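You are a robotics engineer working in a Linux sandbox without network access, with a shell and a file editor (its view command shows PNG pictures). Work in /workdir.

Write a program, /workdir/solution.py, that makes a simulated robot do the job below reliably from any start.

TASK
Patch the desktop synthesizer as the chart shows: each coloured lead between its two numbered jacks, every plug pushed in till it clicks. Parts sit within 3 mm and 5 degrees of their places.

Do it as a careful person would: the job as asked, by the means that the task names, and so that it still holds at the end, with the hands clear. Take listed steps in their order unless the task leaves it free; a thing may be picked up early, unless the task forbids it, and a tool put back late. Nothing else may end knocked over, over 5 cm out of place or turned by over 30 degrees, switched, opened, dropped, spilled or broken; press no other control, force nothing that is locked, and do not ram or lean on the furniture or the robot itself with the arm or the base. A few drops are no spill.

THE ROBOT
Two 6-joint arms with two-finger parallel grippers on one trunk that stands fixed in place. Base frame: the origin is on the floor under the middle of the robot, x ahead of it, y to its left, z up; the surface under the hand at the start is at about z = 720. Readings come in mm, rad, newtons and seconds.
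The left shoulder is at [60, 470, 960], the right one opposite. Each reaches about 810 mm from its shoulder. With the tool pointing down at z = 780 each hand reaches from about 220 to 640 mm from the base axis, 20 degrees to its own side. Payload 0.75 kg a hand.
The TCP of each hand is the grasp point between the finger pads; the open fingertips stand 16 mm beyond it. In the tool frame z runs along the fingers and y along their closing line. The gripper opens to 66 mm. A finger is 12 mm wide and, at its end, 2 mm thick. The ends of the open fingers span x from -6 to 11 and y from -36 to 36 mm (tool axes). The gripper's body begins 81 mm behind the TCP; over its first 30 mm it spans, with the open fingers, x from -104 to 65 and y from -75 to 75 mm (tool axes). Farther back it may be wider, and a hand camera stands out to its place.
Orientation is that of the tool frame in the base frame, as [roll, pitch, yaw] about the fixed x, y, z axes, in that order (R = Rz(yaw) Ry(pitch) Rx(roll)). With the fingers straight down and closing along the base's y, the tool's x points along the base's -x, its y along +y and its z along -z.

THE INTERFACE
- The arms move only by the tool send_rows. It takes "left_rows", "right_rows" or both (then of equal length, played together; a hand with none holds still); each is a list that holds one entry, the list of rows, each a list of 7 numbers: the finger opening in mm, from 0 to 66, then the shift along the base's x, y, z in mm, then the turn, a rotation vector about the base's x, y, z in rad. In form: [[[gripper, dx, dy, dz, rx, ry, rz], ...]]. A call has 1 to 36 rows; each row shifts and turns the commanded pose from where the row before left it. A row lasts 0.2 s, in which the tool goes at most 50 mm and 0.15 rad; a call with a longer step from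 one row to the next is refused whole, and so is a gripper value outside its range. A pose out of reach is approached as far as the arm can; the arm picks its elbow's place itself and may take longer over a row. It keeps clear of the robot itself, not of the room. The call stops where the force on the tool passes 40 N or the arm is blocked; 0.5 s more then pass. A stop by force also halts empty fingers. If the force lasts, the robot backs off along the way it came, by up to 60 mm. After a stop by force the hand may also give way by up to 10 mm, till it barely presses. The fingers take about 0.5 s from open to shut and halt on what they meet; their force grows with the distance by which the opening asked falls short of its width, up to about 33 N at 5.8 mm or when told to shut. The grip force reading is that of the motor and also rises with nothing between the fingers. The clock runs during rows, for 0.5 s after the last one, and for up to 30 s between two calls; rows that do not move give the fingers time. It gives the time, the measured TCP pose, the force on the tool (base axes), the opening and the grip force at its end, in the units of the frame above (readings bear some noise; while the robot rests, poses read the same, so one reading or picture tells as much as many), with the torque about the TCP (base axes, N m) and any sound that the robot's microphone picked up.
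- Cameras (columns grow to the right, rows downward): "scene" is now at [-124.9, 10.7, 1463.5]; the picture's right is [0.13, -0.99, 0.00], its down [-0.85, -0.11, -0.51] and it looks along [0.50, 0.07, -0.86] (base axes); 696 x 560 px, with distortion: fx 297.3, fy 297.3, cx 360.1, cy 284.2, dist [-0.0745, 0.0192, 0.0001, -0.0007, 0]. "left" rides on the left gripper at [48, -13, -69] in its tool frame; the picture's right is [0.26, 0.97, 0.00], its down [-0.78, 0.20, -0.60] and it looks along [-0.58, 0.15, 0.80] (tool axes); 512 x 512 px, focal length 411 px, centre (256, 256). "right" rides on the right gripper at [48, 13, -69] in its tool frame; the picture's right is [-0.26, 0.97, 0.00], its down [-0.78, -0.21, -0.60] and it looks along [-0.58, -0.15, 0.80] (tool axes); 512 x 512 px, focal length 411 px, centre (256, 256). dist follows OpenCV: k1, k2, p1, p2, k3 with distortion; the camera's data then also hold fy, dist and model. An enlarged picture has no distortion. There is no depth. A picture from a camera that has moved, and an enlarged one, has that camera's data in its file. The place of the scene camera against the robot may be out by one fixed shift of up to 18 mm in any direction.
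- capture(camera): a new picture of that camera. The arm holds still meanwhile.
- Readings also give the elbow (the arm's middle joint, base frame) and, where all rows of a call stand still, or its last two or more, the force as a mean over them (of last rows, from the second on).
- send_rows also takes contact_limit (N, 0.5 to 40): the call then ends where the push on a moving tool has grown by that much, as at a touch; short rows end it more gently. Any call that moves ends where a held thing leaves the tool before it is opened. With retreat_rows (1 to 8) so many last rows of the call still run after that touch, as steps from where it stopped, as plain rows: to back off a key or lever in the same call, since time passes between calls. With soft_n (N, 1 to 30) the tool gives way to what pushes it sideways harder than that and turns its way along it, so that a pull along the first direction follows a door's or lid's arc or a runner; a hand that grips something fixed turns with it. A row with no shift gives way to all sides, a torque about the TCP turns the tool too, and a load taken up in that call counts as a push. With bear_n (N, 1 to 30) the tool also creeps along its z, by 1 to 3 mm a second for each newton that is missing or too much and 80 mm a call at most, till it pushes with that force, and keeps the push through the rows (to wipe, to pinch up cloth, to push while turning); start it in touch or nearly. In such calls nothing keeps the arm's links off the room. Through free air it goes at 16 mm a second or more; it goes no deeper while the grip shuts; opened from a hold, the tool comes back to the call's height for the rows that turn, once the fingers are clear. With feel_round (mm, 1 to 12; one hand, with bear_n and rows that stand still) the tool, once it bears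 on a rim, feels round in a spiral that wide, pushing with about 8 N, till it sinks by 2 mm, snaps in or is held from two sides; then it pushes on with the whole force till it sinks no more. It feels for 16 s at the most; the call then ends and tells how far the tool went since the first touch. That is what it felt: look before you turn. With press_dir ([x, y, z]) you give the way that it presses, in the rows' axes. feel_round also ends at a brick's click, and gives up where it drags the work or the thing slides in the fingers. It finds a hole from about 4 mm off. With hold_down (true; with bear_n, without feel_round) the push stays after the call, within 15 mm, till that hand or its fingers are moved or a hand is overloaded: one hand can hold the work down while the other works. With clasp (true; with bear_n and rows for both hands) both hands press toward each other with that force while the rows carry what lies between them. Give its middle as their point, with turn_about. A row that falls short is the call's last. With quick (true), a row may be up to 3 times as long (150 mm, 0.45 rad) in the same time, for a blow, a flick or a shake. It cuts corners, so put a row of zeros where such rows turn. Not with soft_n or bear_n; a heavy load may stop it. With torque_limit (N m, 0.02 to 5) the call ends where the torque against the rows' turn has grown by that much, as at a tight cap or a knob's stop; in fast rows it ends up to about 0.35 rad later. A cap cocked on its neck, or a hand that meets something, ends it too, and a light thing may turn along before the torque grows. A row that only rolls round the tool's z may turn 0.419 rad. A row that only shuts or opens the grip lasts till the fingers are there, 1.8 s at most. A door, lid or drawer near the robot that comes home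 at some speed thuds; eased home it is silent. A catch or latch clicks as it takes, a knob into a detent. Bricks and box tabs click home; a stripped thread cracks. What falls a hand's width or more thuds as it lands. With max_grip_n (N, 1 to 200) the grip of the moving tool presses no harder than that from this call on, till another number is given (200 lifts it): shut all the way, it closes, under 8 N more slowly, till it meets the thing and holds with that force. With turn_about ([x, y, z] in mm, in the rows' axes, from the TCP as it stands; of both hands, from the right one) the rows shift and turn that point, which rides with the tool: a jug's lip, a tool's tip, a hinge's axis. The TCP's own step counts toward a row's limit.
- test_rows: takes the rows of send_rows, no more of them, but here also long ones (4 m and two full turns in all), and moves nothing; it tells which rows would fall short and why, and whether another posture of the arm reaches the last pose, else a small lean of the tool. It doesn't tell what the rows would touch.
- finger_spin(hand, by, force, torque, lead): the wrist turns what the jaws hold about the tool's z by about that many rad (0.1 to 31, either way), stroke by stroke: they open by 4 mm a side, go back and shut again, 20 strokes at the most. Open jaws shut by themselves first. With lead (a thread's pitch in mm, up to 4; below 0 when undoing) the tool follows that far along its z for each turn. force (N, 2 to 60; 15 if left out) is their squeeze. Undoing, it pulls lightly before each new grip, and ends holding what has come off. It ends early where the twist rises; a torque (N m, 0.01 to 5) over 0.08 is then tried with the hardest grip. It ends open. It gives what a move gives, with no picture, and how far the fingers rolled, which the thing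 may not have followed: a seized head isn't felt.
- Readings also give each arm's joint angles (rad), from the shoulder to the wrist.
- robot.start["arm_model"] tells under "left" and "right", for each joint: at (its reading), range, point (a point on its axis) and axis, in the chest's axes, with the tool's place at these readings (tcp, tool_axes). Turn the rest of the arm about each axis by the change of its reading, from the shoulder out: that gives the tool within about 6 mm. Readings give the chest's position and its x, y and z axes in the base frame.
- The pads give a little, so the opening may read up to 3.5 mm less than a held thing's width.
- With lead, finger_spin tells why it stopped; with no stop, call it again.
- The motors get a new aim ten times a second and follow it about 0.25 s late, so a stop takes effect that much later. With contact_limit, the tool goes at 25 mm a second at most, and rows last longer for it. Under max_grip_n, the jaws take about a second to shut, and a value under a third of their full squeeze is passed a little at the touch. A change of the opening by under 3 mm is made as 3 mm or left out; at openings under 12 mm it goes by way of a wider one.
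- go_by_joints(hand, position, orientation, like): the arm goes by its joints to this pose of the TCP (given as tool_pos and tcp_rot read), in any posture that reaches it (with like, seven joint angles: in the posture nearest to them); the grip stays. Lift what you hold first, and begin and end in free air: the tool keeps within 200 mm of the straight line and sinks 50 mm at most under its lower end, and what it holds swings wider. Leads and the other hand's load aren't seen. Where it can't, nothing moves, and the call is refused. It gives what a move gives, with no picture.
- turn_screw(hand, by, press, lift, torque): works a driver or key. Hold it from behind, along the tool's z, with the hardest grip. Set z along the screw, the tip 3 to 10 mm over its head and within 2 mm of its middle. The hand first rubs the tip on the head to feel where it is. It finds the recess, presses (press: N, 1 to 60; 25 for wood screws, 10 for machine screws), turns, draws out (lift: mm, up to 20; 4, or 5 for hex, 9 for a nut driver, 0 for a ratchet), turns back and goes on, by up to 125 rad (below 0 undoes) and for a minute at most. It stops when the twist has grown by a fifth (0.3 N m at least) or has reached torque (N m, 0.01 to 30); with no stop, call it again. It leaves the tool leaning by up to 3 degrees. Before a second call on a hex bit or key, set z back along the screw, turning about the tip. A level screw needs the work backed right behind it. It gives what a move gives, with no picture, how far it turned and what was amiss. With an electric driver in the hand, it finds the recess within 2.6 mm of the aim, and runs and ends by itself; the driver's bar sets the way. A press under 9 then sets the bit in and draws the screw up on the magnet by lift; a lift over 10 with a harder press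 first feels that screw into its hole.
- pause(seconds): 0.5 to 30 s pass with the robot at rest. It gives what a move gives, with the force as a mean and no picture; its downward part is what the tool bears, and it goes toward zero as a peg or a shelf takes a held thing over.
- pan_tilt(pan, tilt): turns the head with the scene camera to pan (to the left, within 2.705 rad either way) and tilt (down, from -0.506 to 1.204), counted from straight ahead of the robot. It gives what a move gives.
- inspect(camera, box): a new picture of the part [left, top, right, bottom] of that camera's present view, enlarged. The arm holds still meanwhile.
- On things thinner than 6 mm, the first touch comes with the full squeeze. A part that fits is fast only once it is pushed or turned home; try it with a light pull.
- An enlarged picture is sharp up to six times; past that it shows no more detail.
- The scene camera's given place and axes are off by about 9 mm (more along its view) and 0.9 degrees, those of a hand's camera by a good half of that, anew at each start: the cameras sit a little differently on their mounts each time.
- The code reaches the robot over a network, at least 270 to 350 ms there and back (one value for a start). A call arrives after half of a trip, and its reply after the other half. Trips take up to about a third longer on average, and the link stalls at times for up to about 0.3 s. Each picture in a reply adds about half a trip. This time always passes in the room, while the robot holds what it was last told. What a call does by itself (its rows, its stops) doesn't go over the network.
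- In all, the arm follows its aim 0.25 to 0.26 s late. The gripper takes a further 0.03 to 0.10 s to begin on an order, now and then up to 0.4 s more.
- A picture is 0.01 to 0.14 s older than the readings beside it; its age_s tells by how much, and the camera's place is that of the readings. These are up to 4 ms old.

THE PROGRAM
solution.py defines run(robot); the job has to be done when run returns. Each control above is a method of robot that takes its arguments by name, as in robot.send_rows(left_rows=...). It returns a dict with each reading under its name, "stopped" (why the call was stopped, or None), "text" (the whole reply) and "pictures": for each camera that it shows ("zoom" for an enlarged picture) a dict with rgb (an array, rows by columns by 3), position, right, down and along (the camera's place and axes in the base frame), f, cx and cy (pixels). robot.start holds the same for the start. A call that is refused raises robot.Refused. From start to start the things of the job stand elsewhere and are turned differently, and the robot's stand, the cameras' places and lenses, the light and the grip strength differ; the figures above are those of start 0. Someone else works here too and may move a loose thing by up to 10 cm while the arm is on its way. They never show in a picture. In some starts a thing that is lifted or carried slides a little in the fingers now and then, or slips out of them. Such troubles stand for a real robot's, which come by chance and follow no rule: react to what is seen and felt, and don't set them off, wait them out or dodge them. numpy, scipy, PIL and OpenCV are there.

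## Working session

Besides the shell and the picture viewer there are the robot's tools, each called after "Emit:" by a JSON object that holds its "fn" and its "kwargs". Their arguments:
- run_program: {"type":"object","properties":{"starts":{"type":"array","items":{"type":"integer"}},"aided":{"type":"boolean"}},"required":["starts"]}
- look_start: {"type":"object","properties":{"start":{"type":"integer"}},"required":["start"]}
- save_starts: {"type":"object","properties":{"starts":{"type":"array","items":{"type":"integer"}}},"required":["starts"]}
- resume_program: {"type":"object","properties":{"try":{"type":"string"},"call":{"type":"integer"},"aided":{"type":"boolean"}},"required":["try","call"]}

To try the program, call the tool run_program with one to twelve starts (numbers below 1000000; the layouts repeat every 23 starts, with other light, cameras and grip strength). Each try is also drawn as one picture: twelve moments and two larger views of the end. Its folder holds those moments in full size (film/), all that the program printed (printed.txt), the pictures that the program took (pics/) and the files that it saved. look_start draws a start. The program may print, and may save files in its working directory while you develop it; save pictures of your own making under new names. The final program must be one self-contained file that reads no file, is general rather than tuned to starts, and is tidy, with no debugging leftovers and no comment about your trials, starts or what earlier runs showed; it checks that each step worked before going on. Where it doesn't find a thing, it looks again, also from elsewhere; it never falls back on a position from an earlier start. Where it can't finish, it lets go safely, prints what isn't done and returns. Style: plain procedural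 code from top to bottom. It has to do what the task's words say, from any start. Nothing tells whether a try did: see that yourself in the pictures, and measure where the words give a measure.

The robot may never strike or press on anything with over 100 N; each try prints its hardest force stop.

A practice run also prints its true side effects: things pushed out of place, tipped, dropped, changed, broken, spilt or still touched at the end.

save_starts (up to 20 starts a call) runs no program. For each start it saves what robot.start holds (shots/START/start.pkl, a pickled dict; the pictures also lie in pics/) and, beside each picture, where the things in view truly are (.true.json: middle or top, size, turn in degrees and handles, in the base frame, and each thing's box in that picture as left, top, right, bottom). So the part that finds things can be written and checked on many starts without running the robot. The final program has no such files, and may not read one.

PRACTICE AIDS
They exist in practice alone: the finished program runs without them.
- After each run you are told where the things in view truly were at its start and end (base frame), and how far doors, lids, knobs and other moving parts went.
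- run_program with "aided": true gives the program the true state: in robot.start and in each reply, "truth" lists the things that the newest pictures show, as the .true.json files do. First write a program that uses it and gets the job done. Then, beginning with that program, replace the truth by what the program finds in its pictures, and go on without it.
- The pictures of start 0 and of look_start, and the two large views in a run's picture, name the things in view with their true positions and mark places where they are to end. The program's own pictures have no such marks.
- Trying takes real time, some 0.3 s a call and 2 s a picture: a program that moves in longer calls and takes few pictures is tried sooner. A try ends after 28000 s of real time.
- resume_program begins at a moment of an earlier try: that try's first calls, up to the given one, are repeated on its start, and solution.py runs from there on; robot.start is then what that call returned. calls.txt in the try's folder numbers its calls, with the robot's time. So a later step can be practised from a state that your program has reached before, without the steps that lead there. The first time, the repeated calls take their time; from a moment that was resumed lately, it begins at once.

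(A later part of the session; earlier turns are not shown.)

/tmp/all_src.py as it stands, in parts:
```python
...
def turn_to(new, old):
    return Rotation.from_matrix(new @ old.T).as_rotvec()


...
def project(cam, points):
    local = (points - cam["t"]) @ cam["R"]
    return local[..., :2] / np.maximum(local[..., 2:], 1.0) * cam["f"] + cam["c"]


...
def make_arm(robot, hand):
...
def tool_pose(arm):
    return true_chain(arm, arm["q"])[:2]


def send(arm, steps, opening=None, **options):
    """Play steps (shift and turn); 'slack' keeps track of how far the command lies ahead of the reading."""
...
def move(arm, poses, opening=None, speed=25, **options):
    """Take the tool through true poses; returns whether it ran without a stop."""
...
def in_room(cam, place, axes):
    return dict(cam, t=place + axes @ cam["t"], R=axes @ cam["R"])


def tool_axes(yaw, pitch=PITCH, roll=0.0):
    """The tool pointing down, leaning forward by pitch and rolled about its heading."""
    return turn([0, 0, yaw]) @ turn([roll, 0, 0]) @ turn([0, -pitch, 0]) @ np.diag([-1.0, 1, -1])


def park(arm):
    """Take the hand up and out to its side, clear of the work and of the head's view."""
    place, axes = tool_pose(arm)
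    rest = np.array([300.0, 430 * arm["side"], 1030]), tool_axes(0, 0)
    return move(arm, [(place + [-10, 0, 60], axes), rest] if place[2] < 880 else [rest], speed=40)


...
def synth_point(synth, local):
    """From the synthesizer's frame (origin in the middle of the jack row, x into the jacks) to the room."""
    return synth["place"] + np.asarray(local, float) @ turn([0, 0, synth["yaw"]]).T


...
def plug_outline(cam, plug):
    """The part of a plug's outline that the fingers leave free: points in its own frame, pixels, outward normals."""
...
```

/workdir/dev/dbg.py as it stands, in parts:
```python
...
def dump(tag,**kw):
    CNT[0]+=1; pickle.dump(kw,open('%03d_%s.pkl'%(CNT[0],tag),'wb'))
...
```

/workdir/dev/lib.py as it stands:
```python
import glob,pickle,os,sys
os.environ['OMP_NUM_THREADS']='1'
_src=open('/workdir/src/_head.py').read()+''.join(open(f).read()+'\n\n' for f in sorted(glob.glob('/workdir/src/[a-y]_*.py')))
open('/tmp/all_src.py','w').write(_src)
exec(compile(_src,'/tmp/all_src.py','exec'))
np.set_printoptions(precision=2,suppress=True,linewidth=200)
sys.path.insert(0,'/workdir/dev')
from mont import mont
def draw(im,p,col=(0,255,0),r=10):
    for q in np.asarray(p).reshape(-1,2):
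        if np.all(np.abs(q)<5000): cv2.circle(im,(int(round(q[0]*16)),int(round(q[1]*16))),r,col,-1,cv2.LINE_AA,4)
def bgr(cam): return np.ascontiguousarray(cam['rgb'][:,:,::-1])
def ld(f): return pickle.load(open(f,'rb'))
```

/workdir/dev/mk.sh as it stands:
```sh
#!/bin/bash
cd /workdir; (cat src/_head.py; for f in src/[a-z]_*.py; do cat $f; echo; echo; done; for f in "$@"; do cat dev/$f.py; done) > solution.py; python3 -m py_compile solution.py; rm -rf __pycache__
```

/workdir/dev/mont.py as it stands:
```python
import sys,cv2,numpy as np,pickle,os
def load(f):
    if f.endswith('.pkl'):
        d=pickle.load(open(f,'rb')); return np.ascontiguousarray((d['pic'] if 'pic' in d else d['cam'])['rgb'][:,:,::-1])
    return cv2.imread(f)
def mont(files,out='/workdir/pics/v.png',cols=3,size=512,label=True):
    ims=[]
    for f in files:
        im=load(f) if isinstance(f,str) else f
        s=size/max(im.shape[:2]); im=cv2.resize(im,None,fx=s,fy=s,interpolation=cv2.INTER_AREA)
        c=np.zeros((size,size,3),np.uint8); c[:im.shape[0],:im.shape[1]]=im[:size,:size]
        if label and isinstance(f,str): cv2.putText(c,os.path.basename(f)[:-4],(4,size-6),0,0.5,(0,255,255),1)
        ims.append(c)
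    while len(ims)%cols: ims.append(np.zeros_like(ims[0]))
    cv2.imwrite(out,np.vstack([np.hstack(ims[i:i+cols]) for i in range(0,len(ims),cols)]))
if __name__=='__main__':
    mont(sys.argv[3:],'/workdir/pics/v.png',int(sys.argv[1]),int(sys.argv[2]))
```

```bash
cd /workdir && python3 - <<'E'
exec(open('/workdir/dev/lib.py').read())
f5=lambda v,f='%5.1f':' '.join(f%x for x in v)
for k in (0,1):
  arm,log=ld('runs/026_start101/fric.pkl')[k]
  for i in list(range(96,122))+(list(range(16,30)) if k==0 else []):
    l,p=log[i],log[i-1]
    print(i,'cmd',f5(l['step'][:3]),'got',f5(l['read'][0]-p['read'][0]),'rot',f5(1000*turn_to(l['read'][1],p['read'][1])),'slack',f5(l['slack']*[1,1,1,1e3,1e3,1e3]),'F',f5(l['F']))
E
sed -n 98,106p runs/026_start101/calls.txt
```

```text
96 cmd   2.5   0.0   0.0 got   2.0  -1.3   4.9 rot  -4.7  -3.0  -1.7 slack   3.0  -1.3   2.1  -0.5  -4.8   8.3 F -15.4  17.2  -1.6
97 cmd   2.5   0.0   0.0 got   2.5   1.0   0.1 rot  -0.0   0.0   1.0 slack   3.0  -2.3   2.0  -0.5  -4.8   7.3 F -13.6  15.2  -0.4
98 cmd   2.5   0.0   0.0 got   2.3  -0.8   0.4 rot  -0.0  -2.0   1.0 slack   3.2  -1.5   1.6  -0.5  -2.8   6.3 F -15.7  18.1  -0.2
99 cmd   2.5   0.0   0.0 got   2.1   0.7  -1.1 rot   1.0   2.0   0.3 slack   3.6  -2.2   2.7  -1.4  -4.8   6.0 F -16.2  17.2  -1.2
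100 cmd   2.5   0.0   0.0 got   2.3  -0.9   0.4 rot  -1.9  -2.0  -0.7 slack   3.8  -1.3   2.3   0.4  -2.8   6.6 F -16.9  18.4  -1.5
101 cmd   2.5   0.0   0.0 got   2.3   0.6   0.1 rot   0.0   0.0   0.0 slack   4.0  -1.9   2.2   0.4  -2.8   6.6 F -16.8  17.9  -1.1
102 cmd  -2.5   0.0   0.0 got  -0.1   0.2  -0.1 rot   0.0   0.0   0.0 slack   1.6  -2.1   2.3   0.4  -2.8   6.6 F   6.6  -7.4   2.9
103 cmd  -2.5   0.0   0.0 got  -2.0   0.9  -3.8 rot   5.7   8.0   0.0 slack   1.1  -3.0   6.1  -5.2 -10.7   6.6 F  10.4 -11.6   2.3
104 cmd  -2.5   0.0   0.0 got  -2.2   0.7  -3.8 rot   4.8   5.0  -0.4 slack   0.8  -3.7   9.9 -10.0 -15.7   7.0 F  14.6 -14.9  -0.2
105 cmd  -2.5   0.0   0.0 got  -3.2   0.2  -4.8 rot   4.8   4.9   1.6 slack   1.5  -3.9  14.7 -14.7 -20.7   5.3 F  15.9 -17.1  -0.6
106 cmd  -2.5   0.0   0.0 got  -3.2   0.7  -3.1 rot   5.7   4.9  -0.1 slack   2.2  -4.6  17.8 -20.5 -25.6   5.4 F  19.8 -22.7  -1.9
107 cmd  -2.5   0.0   0.0 got  -2.4  -0.8  -0.7 rot  -0.9   0.0  -1.3 slack   2.1  -3.8  18.5 -19.5 -25.6   6.7 F  19.4 -21.7  -1.3
108 cmd  -2.5   0.0   0.0 got  -2.9  -0.4   0.4 rot  -1.9  -2.0  -0.6 slack   2.5  -3.4  18.1 -17.6 -23.6   7.4 F  19.0 -22.7  -1.7
109 cmd  -2.5   0.0   0.0 got  -2.7   0.9   0.3 rot   1.0   1.0   1.3 slack   2.7  -4.3  17.8 -18.6 -24.6   6.0 F  18.9 -21.9  -2.0
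110 cmd  -2.5   0.0   0.0 got  -1.7   0.4   1.0 rot   0.0   0.0   0.0 slack   1.9  -4.7  16.8 -18.6 -24.6   6.0 F  19.0 -22.1  -2.2
111 cmd   2.5   0.0   0.0 got   0.1  -0.2   0.4 rot   0.0   0.0   0.0 slack   4.3  -4.5  16.4 -18.6 -24.6   6.0 F  -0.5   1.0  -5.3
112 cmd   2.5   0.0   0.0 got   1.6  -1.5   3.9 rot  -6.7  -6.9  -0.3 slack   5.2  -3.0  12.5 -11.9 -17.7   6.3 F  -6.0   7.2  -4.3
113 cmd   2.5   0.0   0.0 got   3.1  -1.4   5.7 rot  -6.7  -6.9  -2.3 slack   4.6  -1.6   6.8  -5.3 -10.7   8.6 F -11.3  13.5  -2.7
114 cmd   2.5   0.0   0.0 got   3.1  -0.3   5.2 rot  -5.7  -6.9  -0.0 slack   4.0  -1.3   1.6   0.4  -3.8   8.6 F -15.8  17.8  -2.1
115 cmd   2.5   0.0   0.0 got   2.3  -0.6   0.2 rot   0.0   0.0   0.0 slack   4.2  -0.7   1.4   0.4  -3.8   8.6 F -16.7  18.4  -0.8
116 cmd   2.5   0.0   0.0 got   3.3   1.1  -0.1 rot  -0.0  -0.0   2.0 slack   3.4  -1.8   1.5   0.4  -3.8   6.6 F -15.9  18.5  -0.9
117 cmd   2.5   0.0   0.0 got   2.3  -0.1  -0.8 rot   0.0   0.0   0.0 slack   3.6  -1.7   2.3   0.4  -3.8   6.6 F -16.0  18.2  -0.9
118 cmd   2.5   0.0   0.0 got   2.3   0.2   0.4 rot   0.0   0.0  -2.0 slack   3.8  -1.9   1.9   0.4  -3.8   8.6 F -15.9  18.8  -1.2
119 cmd   0.0   0.0   0.0 got   0.2  -0.2   0.1 rot  -0.0  -0.0   2.0 slack   3.6  -1.7   1.8   0.4  -3.8   6.6 F -16.0  16.9  -2.2
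120 cmd   0.0   0.0   0.0 got   0.1  -0.1   0.0 rot   0.0   0.0   0.0 slack   3.5  -1.6   1.8   0.4  -3.8   6.6 F -15.0  15.8  -0.7
121 cmd   0.0   0.0   0.0 got   0.1   0.0   0.1 rot   0.0   0.0   0.0 slack   3.4  -1.6   1.7   0.4  -3.8   6.6 F -14.6  15.4  -0.9
16 cmd  -0.3   0.4  -3.7 got  -0.2   1.0   0.1 rot   4.0   2.0   5.4 slack   3.2  -0.4   2.6   4.0  -5.2   4.4 F  -4.3   4.7   2.1
17 cmd  -0.3   0.4  -3.7 got  -0.3  -0.1  -1.6 rot  -0.2   0.0  -4.1 slack   3.1   0.1   0.6   8.7  -1.3   8.4 F   4.5  -6.3   3.3
18 cmd  -0.3   0.4  -3.7 got  -0.8   1.4  -5.1 rot   9.7   6.9   1.4 slack   3.6  -0.9   2.0   3.6  -4.3   7.0 F -12.8  16.1  -0.2
19 cmd  -0.4   0.4  -3.7 got   0.7  -0.5   0.1 rot  -3.8  -2.0  -1.3 slack   2.5   0.0  -1.7  12.0   1.6   8.3 F   4.3  -5.5   4.0
20 cmd   0.4  -0.4   3.7 got  -0.1   0.2  -0.4 rot   1.9  -0.0   0.7 slack   3.0  -0.6   2.3   5.5  -2.3   7.7 F  -4.2   5.1   0.3
21 cmd   0.4  -0.4   3.7 got  -0.4   0.7  -1.1 rot   1.9   5.0   0.7 slack   3.7  -1.7   7.1  -1.0 -11.2   7.0 F  10.7 -13.9   1.9
22 cmd   0.4  -0.4   3.7 got   0.1   0.0   0.0 rot   0.0   0.0   0.0 slack   4.0  -2.1  10.7  -5.5 -15.1   7.0 F  -2.5   3.6  -2.7
23 cmd   0.4  -0.4   3.7 got   0.1   1.0   0.2 rot   4.7  -2.1  -1.4 slack   4.3  -3.6  14.2 -14.8 -17.0   8.4 F  -2.8   3.8  -3.4
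24 cmd   0.4  -0.4   3.6 got   0.2  -0.2   1.0 rot  -0.9   0.0   1.7 slack   4.5  -3.8  16.8 -18.4 -20.9   6.7 F  -1.6   3.0  -6.0
25 cmd   0.4  -0.4   3.6 got   1.1  -1.4   1.8 rot  -7.6  -6.9  -4.6 slack   3.7  -2.8  18.7 -15.4 -17.8  11.4 F  18.1 -21.6  -1.3
26 cmd  -0.4   0.4  -3.7 got  -0.7   0.6  -1.5 rot  -0.9   2.0   4.7 slack   4.1  -3.0  16.5  -9.9 -16.0   6.7 F  17.9 -20.8  -0.9
27 cmd  -0.4   0.4  -3.7 got  -1.0   1.2  -0.3 rot   5.7   5.0   2.0 slack   4.7  -3.8  13.2 -11.0 -17.0   4.7 F  -1.8   2.6  -3.8
28 cmd  -0.4   0.4  -3.6 got   0.6  -0.7   1.5 rot  -2.9  -3.0  -1.0 slack   3.7  -2.7   8.0  -3.6 -10.1   5.7 F  -9.8  11.1  -2.1
29 cmd  -0.4   0.4  -3.7 got   0.7  -0.8   0.4 rot  -3.8  -2.0   0.7 slack   2.7  -1.4   4.0   4.7  -4.2   5.0 F  -1.2   2.6   1.0
96 cmd   2.5   0.0   0.0 got   0.2  -0.1   0.0 rot  -2.8  -0.0   6.2 slack   5.7   2.0  -0.3  -0.7   2.0  -5.8 F  -5.4  -5.6   0.1
97 cmd   2.5   0.0   0.0 got   2.4  -0.8   1.0 rot   0.0  -2.0  -0.0 slack   5.8   2.8  -1.3  -0.7   4.0  -5.8 F  -7.6  -6.1   0.2
98 cmd   2.5   0.0   0.0 got   1.9   0.2   0.0 rot   0.0   0.0   0.0 slack   6.4   2.6  -1.3  -0.7   4.0  -5.8 F  -8.1  -6.7   0.4
99 cmd   2.5   0.0   0.0 got   2.7   0.2   0.0 rot   0.9   0.0   0.3 slack   6.2   2.4  -1.3  -1.7   4.0  -6.2 F  -6.8  -7.0   1.2
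100 cmd   2.5   0.0   0.0 got   1.4   0.5  -0.8 rot  -1.1   1.0   0.6 slack   7.3   1.9  -0.5  -0.5   3.0  -6.8 F  -7.1  -5.9   0.5
101 cmd   2.5   0.0   0.0 got   3.1   0.3   0.2 rot   0.0   0.0   0.0 slack   6.7   1.6  -0.7  -0.5   3.0  -6.8 F  -7.1  -6.3   0.1
102 cmd  -2.5   0.0   0.0 got   0.3  -0.2   0.0 rot   1.1   0.0  -2.6 slack   3.9   1.8  -0.7  -1.6   3.0  -4.2 F   1.8   2.5   2.1
103 cmd  -2.5   0.0   0.0 got  -1.3   0.6  -0.5 rot  -0.0   1.0  -2.0 slack   2.7   1.2  -0.2  -1.6   2.0  -2.2 F   4.6   3.6   0.1
104 cmd  -2.5   0.0   0.0 got  -3.5  -1.1  -2.6 rot  -4.9   5.0  -1.8 slack   3.7   2.3   2.4   3.2  -3.0  -0.4 F   7.8   7.3  -2.8
105 cmd  -2.5   0.0   0.0 got  -2.6   0.0  -1.7 rot  -2.8   4.0   1.0 slack   3.8   2.3   4.1   6.1  -7.0  -1.4 F   8.5   6.9  -2.7
106 cmd  -2.5   0.0   0.0 got  -1.6  -0.5  -1.0 rot  -1.9   2.0  -0.7 slack   2.9   2.8   5.1   8.0  -9.0  -0.7 F   9.3   7.7  -2.9
107 cmd  -2.5   0.0   0.0 got  -2.6   0.7  -0.1 rot   0.0  -2.0   2.0 slack   3.0   2.1   5.2   8.0  -7.0  -2.7 F   9.0   8.8  -4.4
108 cmd  -2.5   0.0   0.0 got  -2.8   0.2  -0.3 rot  -1.9   2.0  -1.7 slack   3.3   1.9   5.5   9.8  -9.0  -1.1 F   9.5   8.8  -3.4
109 cmd  -2.5   0.0   0.0 got  -3.4  -1.4  -0.8 rot  -0.0  -0.0  -1.0 slack   4.2   3.3   6.3   9.8  -9.0  -0.1 F   9.6   9.0  -3.1
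110 cmd  -2.5   0.0   0.0 got  -2.2   0.1   0.6 rot   0.0   0.0   0.0 slack   3.9   3.2   5.7   9.8  -9.0  -0.1 F   9.1   8.5  -3.2
111 cmd   2.5   0.0   0.0 got  -0.5  -0.4  -0.2 rot   0.0   0.0   1.0 slack   6.9   3.6   5.9   9.8  -9.0  -1.1 F   0.7  -0.7  -4.8
112 cmd   2.5   0.0   0.0 got   2.6   0.2   1.8 rot   1.9  -4.0   4.7 slack   6.8   3.4   4.1   8.0  -4.9  -5.7 F  -3.2  -3.8  -2.4
113 cmd   2.5   0.0   0.0 got   3.3   1.7   2.9 rot   4.8  -7.0  -0.3 slack   6.0   1.7   1.2   3.2   2.0  -5.4 F  -6.3  -5.7  -1.1
114 cmd   2.5   0.0   0.0 got   2.3  -0.8   1.4 rot   1.9   0.0   0.7 slack   6.2   2.5  -0.2   1.3   2.0  -6.1 F  -6.5  -5.9  -0.4
115 cmd   2.5   0.0   0.0 got   2.8  -0.4   1.5 rot   3.0  -1.0   0.1 slack   5.9   2.9  -1.7  -1.7   3.0  -6.2 F  -7.7  -7.4   0.3
116 cmd   2.5   0.0   0.0 got   2.7   0.0   0.0 rot  -2.1  -0.0  -0.8 slack   5.7   2.9  -1.7   0.4   3.0  -5.4 F  -6.1  -6.3   0.4
117 cmd   2.5   0.0   0.0 got   2.8   0.4   0.0 rot   2.1   0.0   0.8 slack   5.4   2.5  -1.7  -1.7   3.0  -6.2 F  -7.8  -6.9   0.8
118 cmd   2.5   0.0   0.0 got   1.7   0.8  -0.4 rot   0.0   0.0   0.0 slack   6.2   1.7  -1.3  -1.7   3.0  -6.2 F  -8.3  -6.9   0.8
119 cmd   0.0   0.0   0.0 got   0.5   0.2   0.2 rot   0.0   0.0   0.0 slack   5.7   1.5  -1.5  -1.7   3.0  -6.2 F  -8.2  -6.4   0.6
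120 cmd   0.0   0.0   0.0 got   0.2   0.1   0.0 rot   0.0  -2.0  -0.0 slack   5.5   1.4  -1.5  -1.7   5.0  -6.2 F  -6.4  -5.9   0.5
121 cmd   0.0   0.0   0.0 got   0.2   0.1   0.0 rot   0.0   0.0   0.0 slack   5.3   1.3  -1.5  -1.7   5.0  -6.2 F  -6.0  -5.9   1.1
98 133.3 s send_rows
99 134.7 s send_rows
100 136.0 s send_rows
101 137.3 s send_rows
102 138.5 s send_rows
103 139.8 s send_rows
104 141.1 s send_rows
105 142.4 s send_rows
106 143.6 s send_rows
```

```bash
cd /workdir && cat > dev/t8.py <<'E'


import pickle
def run(robot):
    arms=[make_arm(robot,h) for h in ('left','right')]
    out=[]
    for arm in arms: park(arm)
    for arm,p in zip(arms,[(500,40,880)]):
        move(arm,[(np.array(p,float),tool_axes(0))],20)
        log=[]
        def go(step,n=2,tail=0):
            step=np.array(step,float); r=send(arm,[step/n]*n+[step*0]*tail); h=arm['hand']
            log.append(dict(step=step,n=n,tail=tail,q=arm['q'].copy(),slack=arm['slack'].copy(),F=arm['force'],T=np.array(r[h+'_ft_torque']),read=arm['read']))
        for k in range(6): go([0.01,0,0,0,0,0])
        for k in range(14): go([0.2,0,0,0,0,0])
        for k in range(8): go([0,0,1.0,0,0,0])
        for k in range(8): go([2.5,0,0,0,0,0],6,0)
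        for k in range(8): go([-2.5,0,0,0,0,0],2,3)
        for k in range(8): go([2,0,0,0,0,0],1,0)
        out.append((dict((k,v) for k,v in arm.items() if k!='robot'),log))
        park(arm)
    pickle.dump(out,open('fric.pkl','wb'))
E
dev/mk.sh t8
```

```text
(no output)
```

Emit:
{"fn": "run_program", "kwargs": {"starts": [101], "aided": true}}

```text
start 101: the program ran to its end; ended at 91 s after 56 calls; force stops 0; side effects: none; picture: runs/027_start101/film.png
truly, at the start (base frame, mm): yellow synth plug middle [454.0, 322.0, 754.0], turned -90.0 degrees; yellow synth plug middle [454.0, 258.0, 754.0], turned -90.0 degrees; red synth plug middle [454.0, 82.0, 754.0], turned -90.0 degrees; red synth plug middle [454.0, 18.0, 754.0], turned -90.0 degrees; blue synth plug middle [454.0, 202.0, 754.0], turned -90.0 degrees; blue synth plug middle [454.0, 138.0, 754.0], turned -90.0 degrees; green synth plug middle [454.0, -158.0, 754.0], turned -90.0 degrees; green synth plug middle [454.0, -222.0, 754.0], turned -90.0 degrees; orange synth plug middle [454.0, -38.0, 754.0], turned -90.0 degrees; orange synth plug middle [454.0, -102.0, 754.0], turned -90.0 degrees; purple synth plug middle [454.0, -398.0, 754.0], turned -90.0 degrees; purple synth plug middle [454.0, -462.0, 754.0], turned -90.0 degrees; white synth plug middle [454.0, -278.0, 754.0], turned -90.0 degrees; white synth plug middle [454.0, -342.0, 754.0], turned -90.0 degrees; red synth lead middle [369.0, 50.0, 751.0]; blue synth lead middle [369.0, 170.0, 751.0]
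truly, at the end (base frame, mm): yellow synth plug middle [454.0, 322.0, 754.0], turned -90.0 degrees; yellow synth plug middle [454.0, 258.0, 754.0], turned -90.0 degrees; red synth plug middle [454.0, 82.0, 754.0], turned -90.0 degrees; red synth plug middle [454.0, 18.0, 754.0], turned -90.0 degrees; blue synth plug middle [454.0, 202.0, 754.0], turned -90.0 degrees; blue synth plug middle [454.0, 138.0, 754.0], turned -90.0 degrees; green synth plug middle [454.0, -158.0, 754.0], turned -90.0 degrees; green synth plug middle [454.0, -222.0, 754.0], turned -90.0 degrees; orange synth plug middle [454.0, -38.0, 754.0], turned -90.0 degrees; orange synth plug middle [454.0, -102.0, 754.0], turned -90.0 degrees; purple synth plug middle [454.0, -398.0, 754.0], turned -90.0 degrees; purple synth plug middle [454.0, -462.0, 754.0], turned -90.0 degrees; white synth plug middle [454.0, -278.0, 754.0], turned -90.0 degrees; white synth plug middle [454.0, -342.0, 754.0], turned -90.0 degrees; purple synth lead middle [369.0, -430.0, 751.0]; white synth lead middle [370.0, -310.0, 751.0]
```

```bash
cd /workdir && python3 - <<'E'
exec(open('/workdir/dev/lib.py').read())
f5=lambda v,f='%4.1f':' '.join(f%x for x in v)
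arm,log=ld('runs/027_start101/fric.pkl')[0]
for i in range(1,len(log)):
    l,p=log[i],log[i-1]
    print(f5(l['step'][[0,2]],'%g'),'n%d+%d'%(l['n'],l['tail']),'got',f5(l['read'][0]-p['read'][0]),'sl',f5(l['slack'][:3]),'F',f5(l['F'],'%3.0f'),'T %.2f'%l['T'][0])
E
```

```text
0.01 0 n2+0 got  0.1 -0.1  0.1 sl  2.5 -3.7  2.9 F -12  15  -0 T -0.29
0.01 0 n2+0 got  0.1 -0.1  0.0 sl  2.4 -3.6  2.9 F -12  14  -0 T -0.30
0.01 0 n2+0 got  0.0 -0.1  0.0 sl  2.4 -3.5  2.9 F -11  14  -1 T -0.27
0.01 0 n2+0 got  0.0 -0.1 -0.1 sl  2.4 -3.4  3.0 F -11  13  -1 T -0.29
0.01 0 n2+0 got  0.0  0.0  0.0 sl  2.5 -3.4  3.0 F -10  12   0 T -0.23
0.2 0 n2+0 got  0.0 -0.1  0.0 sl  2.7 -3.3  3.0 F  -8  10   0 T -0.27
0.2 0 n2+0 got  0.8 -0.7 -0.3 sl  2.1 -2.6  3.3 F -16  18  -2 T -0.31
0.2 0 n2+0 got  0.1 -0.1  0.0 sl  2.2 -2.5  3.3 F -14  17  -1 T -0.30
0.2 0 n2+0 got  0.1 -0.1  0.1 sl  2.3 -2.4  3.2 F -13  15  -1 T -0.26
0.2 0 n2+0 got  0.5 -0.2  1.0 sl  2.0 -2.2  2.2 F -15  18  -1 T -0.32
0.2 0 n2+0 got  0.0 -0.1  0.0 sl  2.2 -2.1  2.2 F  -9  12   1 T -0.12
0.2 0 n2+0 got  0.3 -0.3 -0.4 sl  2.1 -1.8  2.6 F -15  17  -2 T -0.31
0.2 0 n2+0 got  0.1 -0.5 -0.4 sl  2.2 -1.3  3.0 F -16  18  -2 T -0.29
0.2 0 n2+0 got  0.1  0.0  0.0 sl  2.3 -1.3  3.0 F  -4   5  -0 T -0.17
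0.2 0 n2+0 got  0.0  0.1 -0.1 sl  2.5 -1.4  3.1 F  -4   4   0 T -0.12
0.2 0 n2+0 got  0.0  0.0 -0.1 sl  2.7 -1.4  3.2 F  -5   4  -1 T -0.17
0.2 0 n2+0 got  0.0  0.0 -0.1 sl  2.9 -1.4  3.3 F  -4   4   1 T -0.13
0.2 0 n2+0 got  0.3 -0.3  0.8 sl  2.8 -1.1  2.5 F -15  19  -1 T -0.27
0.2 0 n2+0 got  0.0  0.0  0.0 sl  3.0 -1.1  2.5 F  -5   6  -0 T -0.15
0 1 n2+0 got  0.0  0.0 -0.1 sl  3.0 -1.1  3.6 F  -7   7  -2 T -0.26
0 1 n2+0 got  0.0  0.1 -0.1 sl  3.0 -1.2  4.7 F   2  -4   2 T 0.00
0 1 n2+0 got  0.0  0.1 -0.2 sl  3.0 -1.3  5.9 F   2  -3   1 T -0.15
0 1 n2+0 got -0.3  0.6  0.4 sl  3.3 -1.9  6.5 F  -7   7  -1 T -0.19
0 1 n2+0 got -0.1  0.2  0.0 sl  3.4 -2.1  7.5 F  -9  11  -3 T -0.25
0 1 n2+0 got -0.1  0.2  0.2 sl  3.5 -2.3  8.3 F  -6   7  -3 T -0.26
0 1 n2+0 got  0.1  0.1  0.1 sl  3.4 -2.4  9.2 F   4  -5  -1 T -0.15
0 1 n2+0 got -0.1  0.3  1.1 sl  3.5 -2.7  9.1 F  -8   8  -2 T -0.18
2.5 0 n6+0 got  3.0 -2.5  6.6 sl  3.0 -0.2  2.5 F -16  19  -2 T -0.21
2.5 0 n6+0 got  1.9  1.1  0.2 sl  3.6 -1.3  2.3 F -12  14  -1 T -0.12
2.5 0 n6+0 got  2.0  0.7 -1.2 sl  4.1 -2.0  3.5 F -17  18  -2 T -0.17
2.5 0 n6+0 got  3.0 -0.2  0.1 sl  3.6 -1.8  3.4 F -16  18  -2 T -0.10
2.5 0 n6+0 got  2.8 -0.8  0.6 sl  3.3 -1.0  2.8 F -17  19  -1 T -0.20
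2.5 0 n6+0 got  2.0  0.7  0.1 sl  3.8 -1.7  2.7 F -14  14  -0 T -0.04
2.5 0 n6+0 got  2.8  0.2 -0.1 sl  3.5 -1.9  2.8 F -18  18  -2 T -0.21
2.5 0 n6+0 got  0.9 -0.9 -0.5 sl  5.1 -1.0  3.3 F -18  20  -3 T -0.15
-2.5 0 n2+3 got -0.6  0.7 -1.9 sl  3.2 -1.7  5.2 F   9 -10   2 T 0.31
-2.5 0 n2+3 got -2.0  2.0 -5.8 sl  2.7 -3.7 11.0 F  14 -16   2 T 0.27
-2.5 0 n2+3 got -2.4  0.8 -6.0 sl  2.6 -4.5 17.0 F  19 -22  -1 T 0.23
-2.5 0 n2+3 got -2.1 -0.5 -2.0 sl  2.2 -4.0 19.0 F  22 -24  -2 T 0.17
-2.5 0 n2+3 got -2.5 -0.2 -0.5 sl  2.2 -3.8 19.5 F  21 -23  -2 T 0.18
-2.5 0 n2+3 got -2.5 -0.5  0.5 sl  2.2 -3.3 19.0 F  21 -24  -2 T 0.17
-2.5 0 n2+3 got -2.9  0.8  0.2 sl  2.6 -4.1 18.8 F  21 -22  -2 T 0.20
-2.5 0 n2+3 got -2.3 -0.9 -0.3 sl  2.4 -3.2 19.1 F  19 -21  -2 T 0.16
2 0 n1+0 got  0.0 -0.1  0.4 sl  4.4 -3.1 18.7 F   1  -2  -4 T -0.14
2 0 n1+0 got  1.8 -1.5  3.5 sl  4.6 -1.6 15.2 F  -6   7  -5 T -0.30
2 0 n1+0 got  2.7  0.4  4.8 sl  3.9 -2.0 10.4 F -10  11  -4 T -0.24
2 0 n1+0 got  1.7  0.5  2.3 sl  4.2 -2.5  8.1 F -13  12  -3 T -0.26
2 0 n1+0 got  3.2 -1.0  5.6 sl  3.0 -1.5  2.5 F -17  19  -2 T -0.23
2 0 n1+0 got  1.3  0.0 -0.1 sl  3.7 -1.5  2.6 F -18  18  -2 T -0.20
2 0 n1+0 got  2.0 -0.2  1.0 sl  3.7 -1.3  1.6 F -17  19  -2 T -0.18
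2 0 n1+0 got  1.5 -0.1 -1.2 sl  4.2 -1.2  2.8 F -10  10  -0 T -0.02
```

```bash
cd /workdir && grep -A7 "== blue 9" runs/025_start101/trace.txt | sed -n '1,8p;24,31p' | cut -c1-200; grep -B2 -A6 "#210" runs/025_start101/trace.txt | cut -c1-200; grep -B6 -A0 "#60" runs/025_start102/trace.txt | cut -c1-200; ls runs/025_start101 | grep -E "^(17[0-9]|18[0-9]|20[0-9]|21[0-2])_" | tr '\n' ' '
```

```text
== blue 9 in_jack False [-65.9 158.  -24. ] y75 p0
  arm left (1, 0)
  see 13 [-68.4 156.7 -24.3] y74 p-6 n1 d0.0 s0.93 f0.50 #176
  see 5 [-68.6 156.  -24.9] y74 p-5 n0 d0.0 s0.93 f0.71 #177
  GLIDE FAILED [ -3.7   2.3 -10.1]
  STOPPED stopped in row 4 (left hand): the held thing left the tool; the commanded pose is now the measured o
  MOVE FAILED [451.3  76.7 811.7]
survey True [521.9 -63.7 782.3] 0.07 t3059 call 980 #178
 lead blue empty [9] ['[-61.9 156.5 -24. ] y75 p0 0.91'] {5: '[-18.7  97.4  -0. ] y2 p-4'}
== blue 5 in_jack True [-18.7  97.4  -0. ] y2 p-4
--
== blue 9 in_jack False [-62.4 155.5 -24. ] y77 p0
  arm left (1, 1)
  see 13 [-64.8 157.  -24. ] y76 p0 n1 d0.0 s0.86 f0.44 #190
  see 5 [-64.2 156.2 -25.6] y77 p1 n0 d0.0 s0.86 f0.68 #191
  GLIDE FAILED [-0.7  3.1 -6. ]
  see 13 [ -72.4 -209.1  -22.9] y1 p-3 n4 d2.3 s0.93 f0.77 #208
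  see 5 [ -68.2 -210.1  -22.9] y-2 p-3 n1 d0.0 s0.88 f0.38 #209
  held w10.4 [ 0.9 -0.  12.3] -> None s0.97 f0.29 f0.20 #210
survey True [521.9 -63.7 782.3] 0.07 t3558 call 1126 #211
 lead blue empty [9] ['[-61.4 158.7 -24. ] y82 p0 0.86'] {}
 lead white empty [14, 16] ['[ -68.5 -210.7  -24. ] y-5 p0 0.87', '[ -64.1 -275.   -24. ] y0 p0 0.80'] {}
== white 14 in_jack False [ -68.5 -210.7  -24. ] y-5 p0
  arm right (1, 0)
  see 13 [ -72.2 -209.   -22.2] y-3 p-5 n3 d0.1 s0.94 f0.64 #212
survey True [ 424.7 -128.4  774. ] 0.32 t1069 call 359 #57
 lead red empty [3] ['[-12.7 152.9 -24. ] y177 p0 0.66'] {}
== red 3 in_jack False [-12.7 152.9 -24. ] y177 p0
  arm left (-1, 1)
  see 13 [-10.3 148.9 -24. ] y-170 p0 n5 d0.3 s0.71 f0.18 #58
  see 5 [ -8.9 152.4 -24. ] y-175 p0 n0 d0.0 s0.86 f0.29 #59
  held w6.6 [ 0.1 -0.  14.9] -> None  #60
170_held_blue.pkl 171_look.pkl 172_held_blue.pkl 173_look.pkl 174_see8_blue.pkl 175_survey.pkl 176_see13_blue.pkl 177_see5_blue.pkl 178_survey.pkl 179_see13_blue.pkl 180_see5_blue.pkl 181_survey.pkl 182_see13_blue.pkl 183_see5_blue.pkl 184_survey.pkl 185_see13_blue.pkl 186_see5_blue.pkl 187_held_blue.pkl 188_see8_blue.pkl 189_survey.pkl 200_held_blue.pkl 201_survey.pkl 202_see13_blue.pkl 203_see5_blue.pkl 204_survey.pkl 205_see13_blue.pkl 206_see5_blue.pkl 207_survey.pkl 208_see13_white.pkl 209_see5_white.pkl 210_held_white.pkl 211_survey.pkl 212_see13_white.pkl 
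```

```bash
cd /workdir && cat > dev/show.py <<'E'
exec(open('/workdir/dev/lib.py').read())
# usage: show.py cols size run:n ...
ims=[]
for a in sys.argv[3:]:
    r,n=a.split(':')[:2]; f=glob.glob('runs/%s/%03d_*.pkl'%(r.replace('_','_start'),int(n)))[0]; d=ld(f)
    if 'job' in d:
        j=d['job']; im=bgr(j['cam']); y=float(a.split(':')[2]) if a.count(':')>1 else 0
        c=project(j['cam'],synth_point(j['synth'],[-70,y,-15])).astype(int); im=im[max(c[1]-170,0):c[1]+170,max(c[0]-170,0):c[0]+170].copy()
    else:
        cam=d['cam']; im=bgr(cam)
        if d.get('result') is not None:
            if 'held' not in d: cam=in_room(cam,*tool_pose(d['arm']))
            draw(im,plug_outline(cam,d['result'])[1],(0,255,0),14)
    im=cv2.resize(im,(512,512)); cv2.putText(im,os.path.basename(f)[:-4],(4,504),0,0.7,(0,255,255),2); ims.append(im)
mont(ims,cols=int(sys.argv[1]),size=int(sys.argv[2]))
E
python3 dev/show.py 4 400 025_101:175:110 025_101:176 025_101:177 025_101:265:110 025_101:208 025_101:209 025_101:210 025_102:57:110
```

```text
(no output)
```

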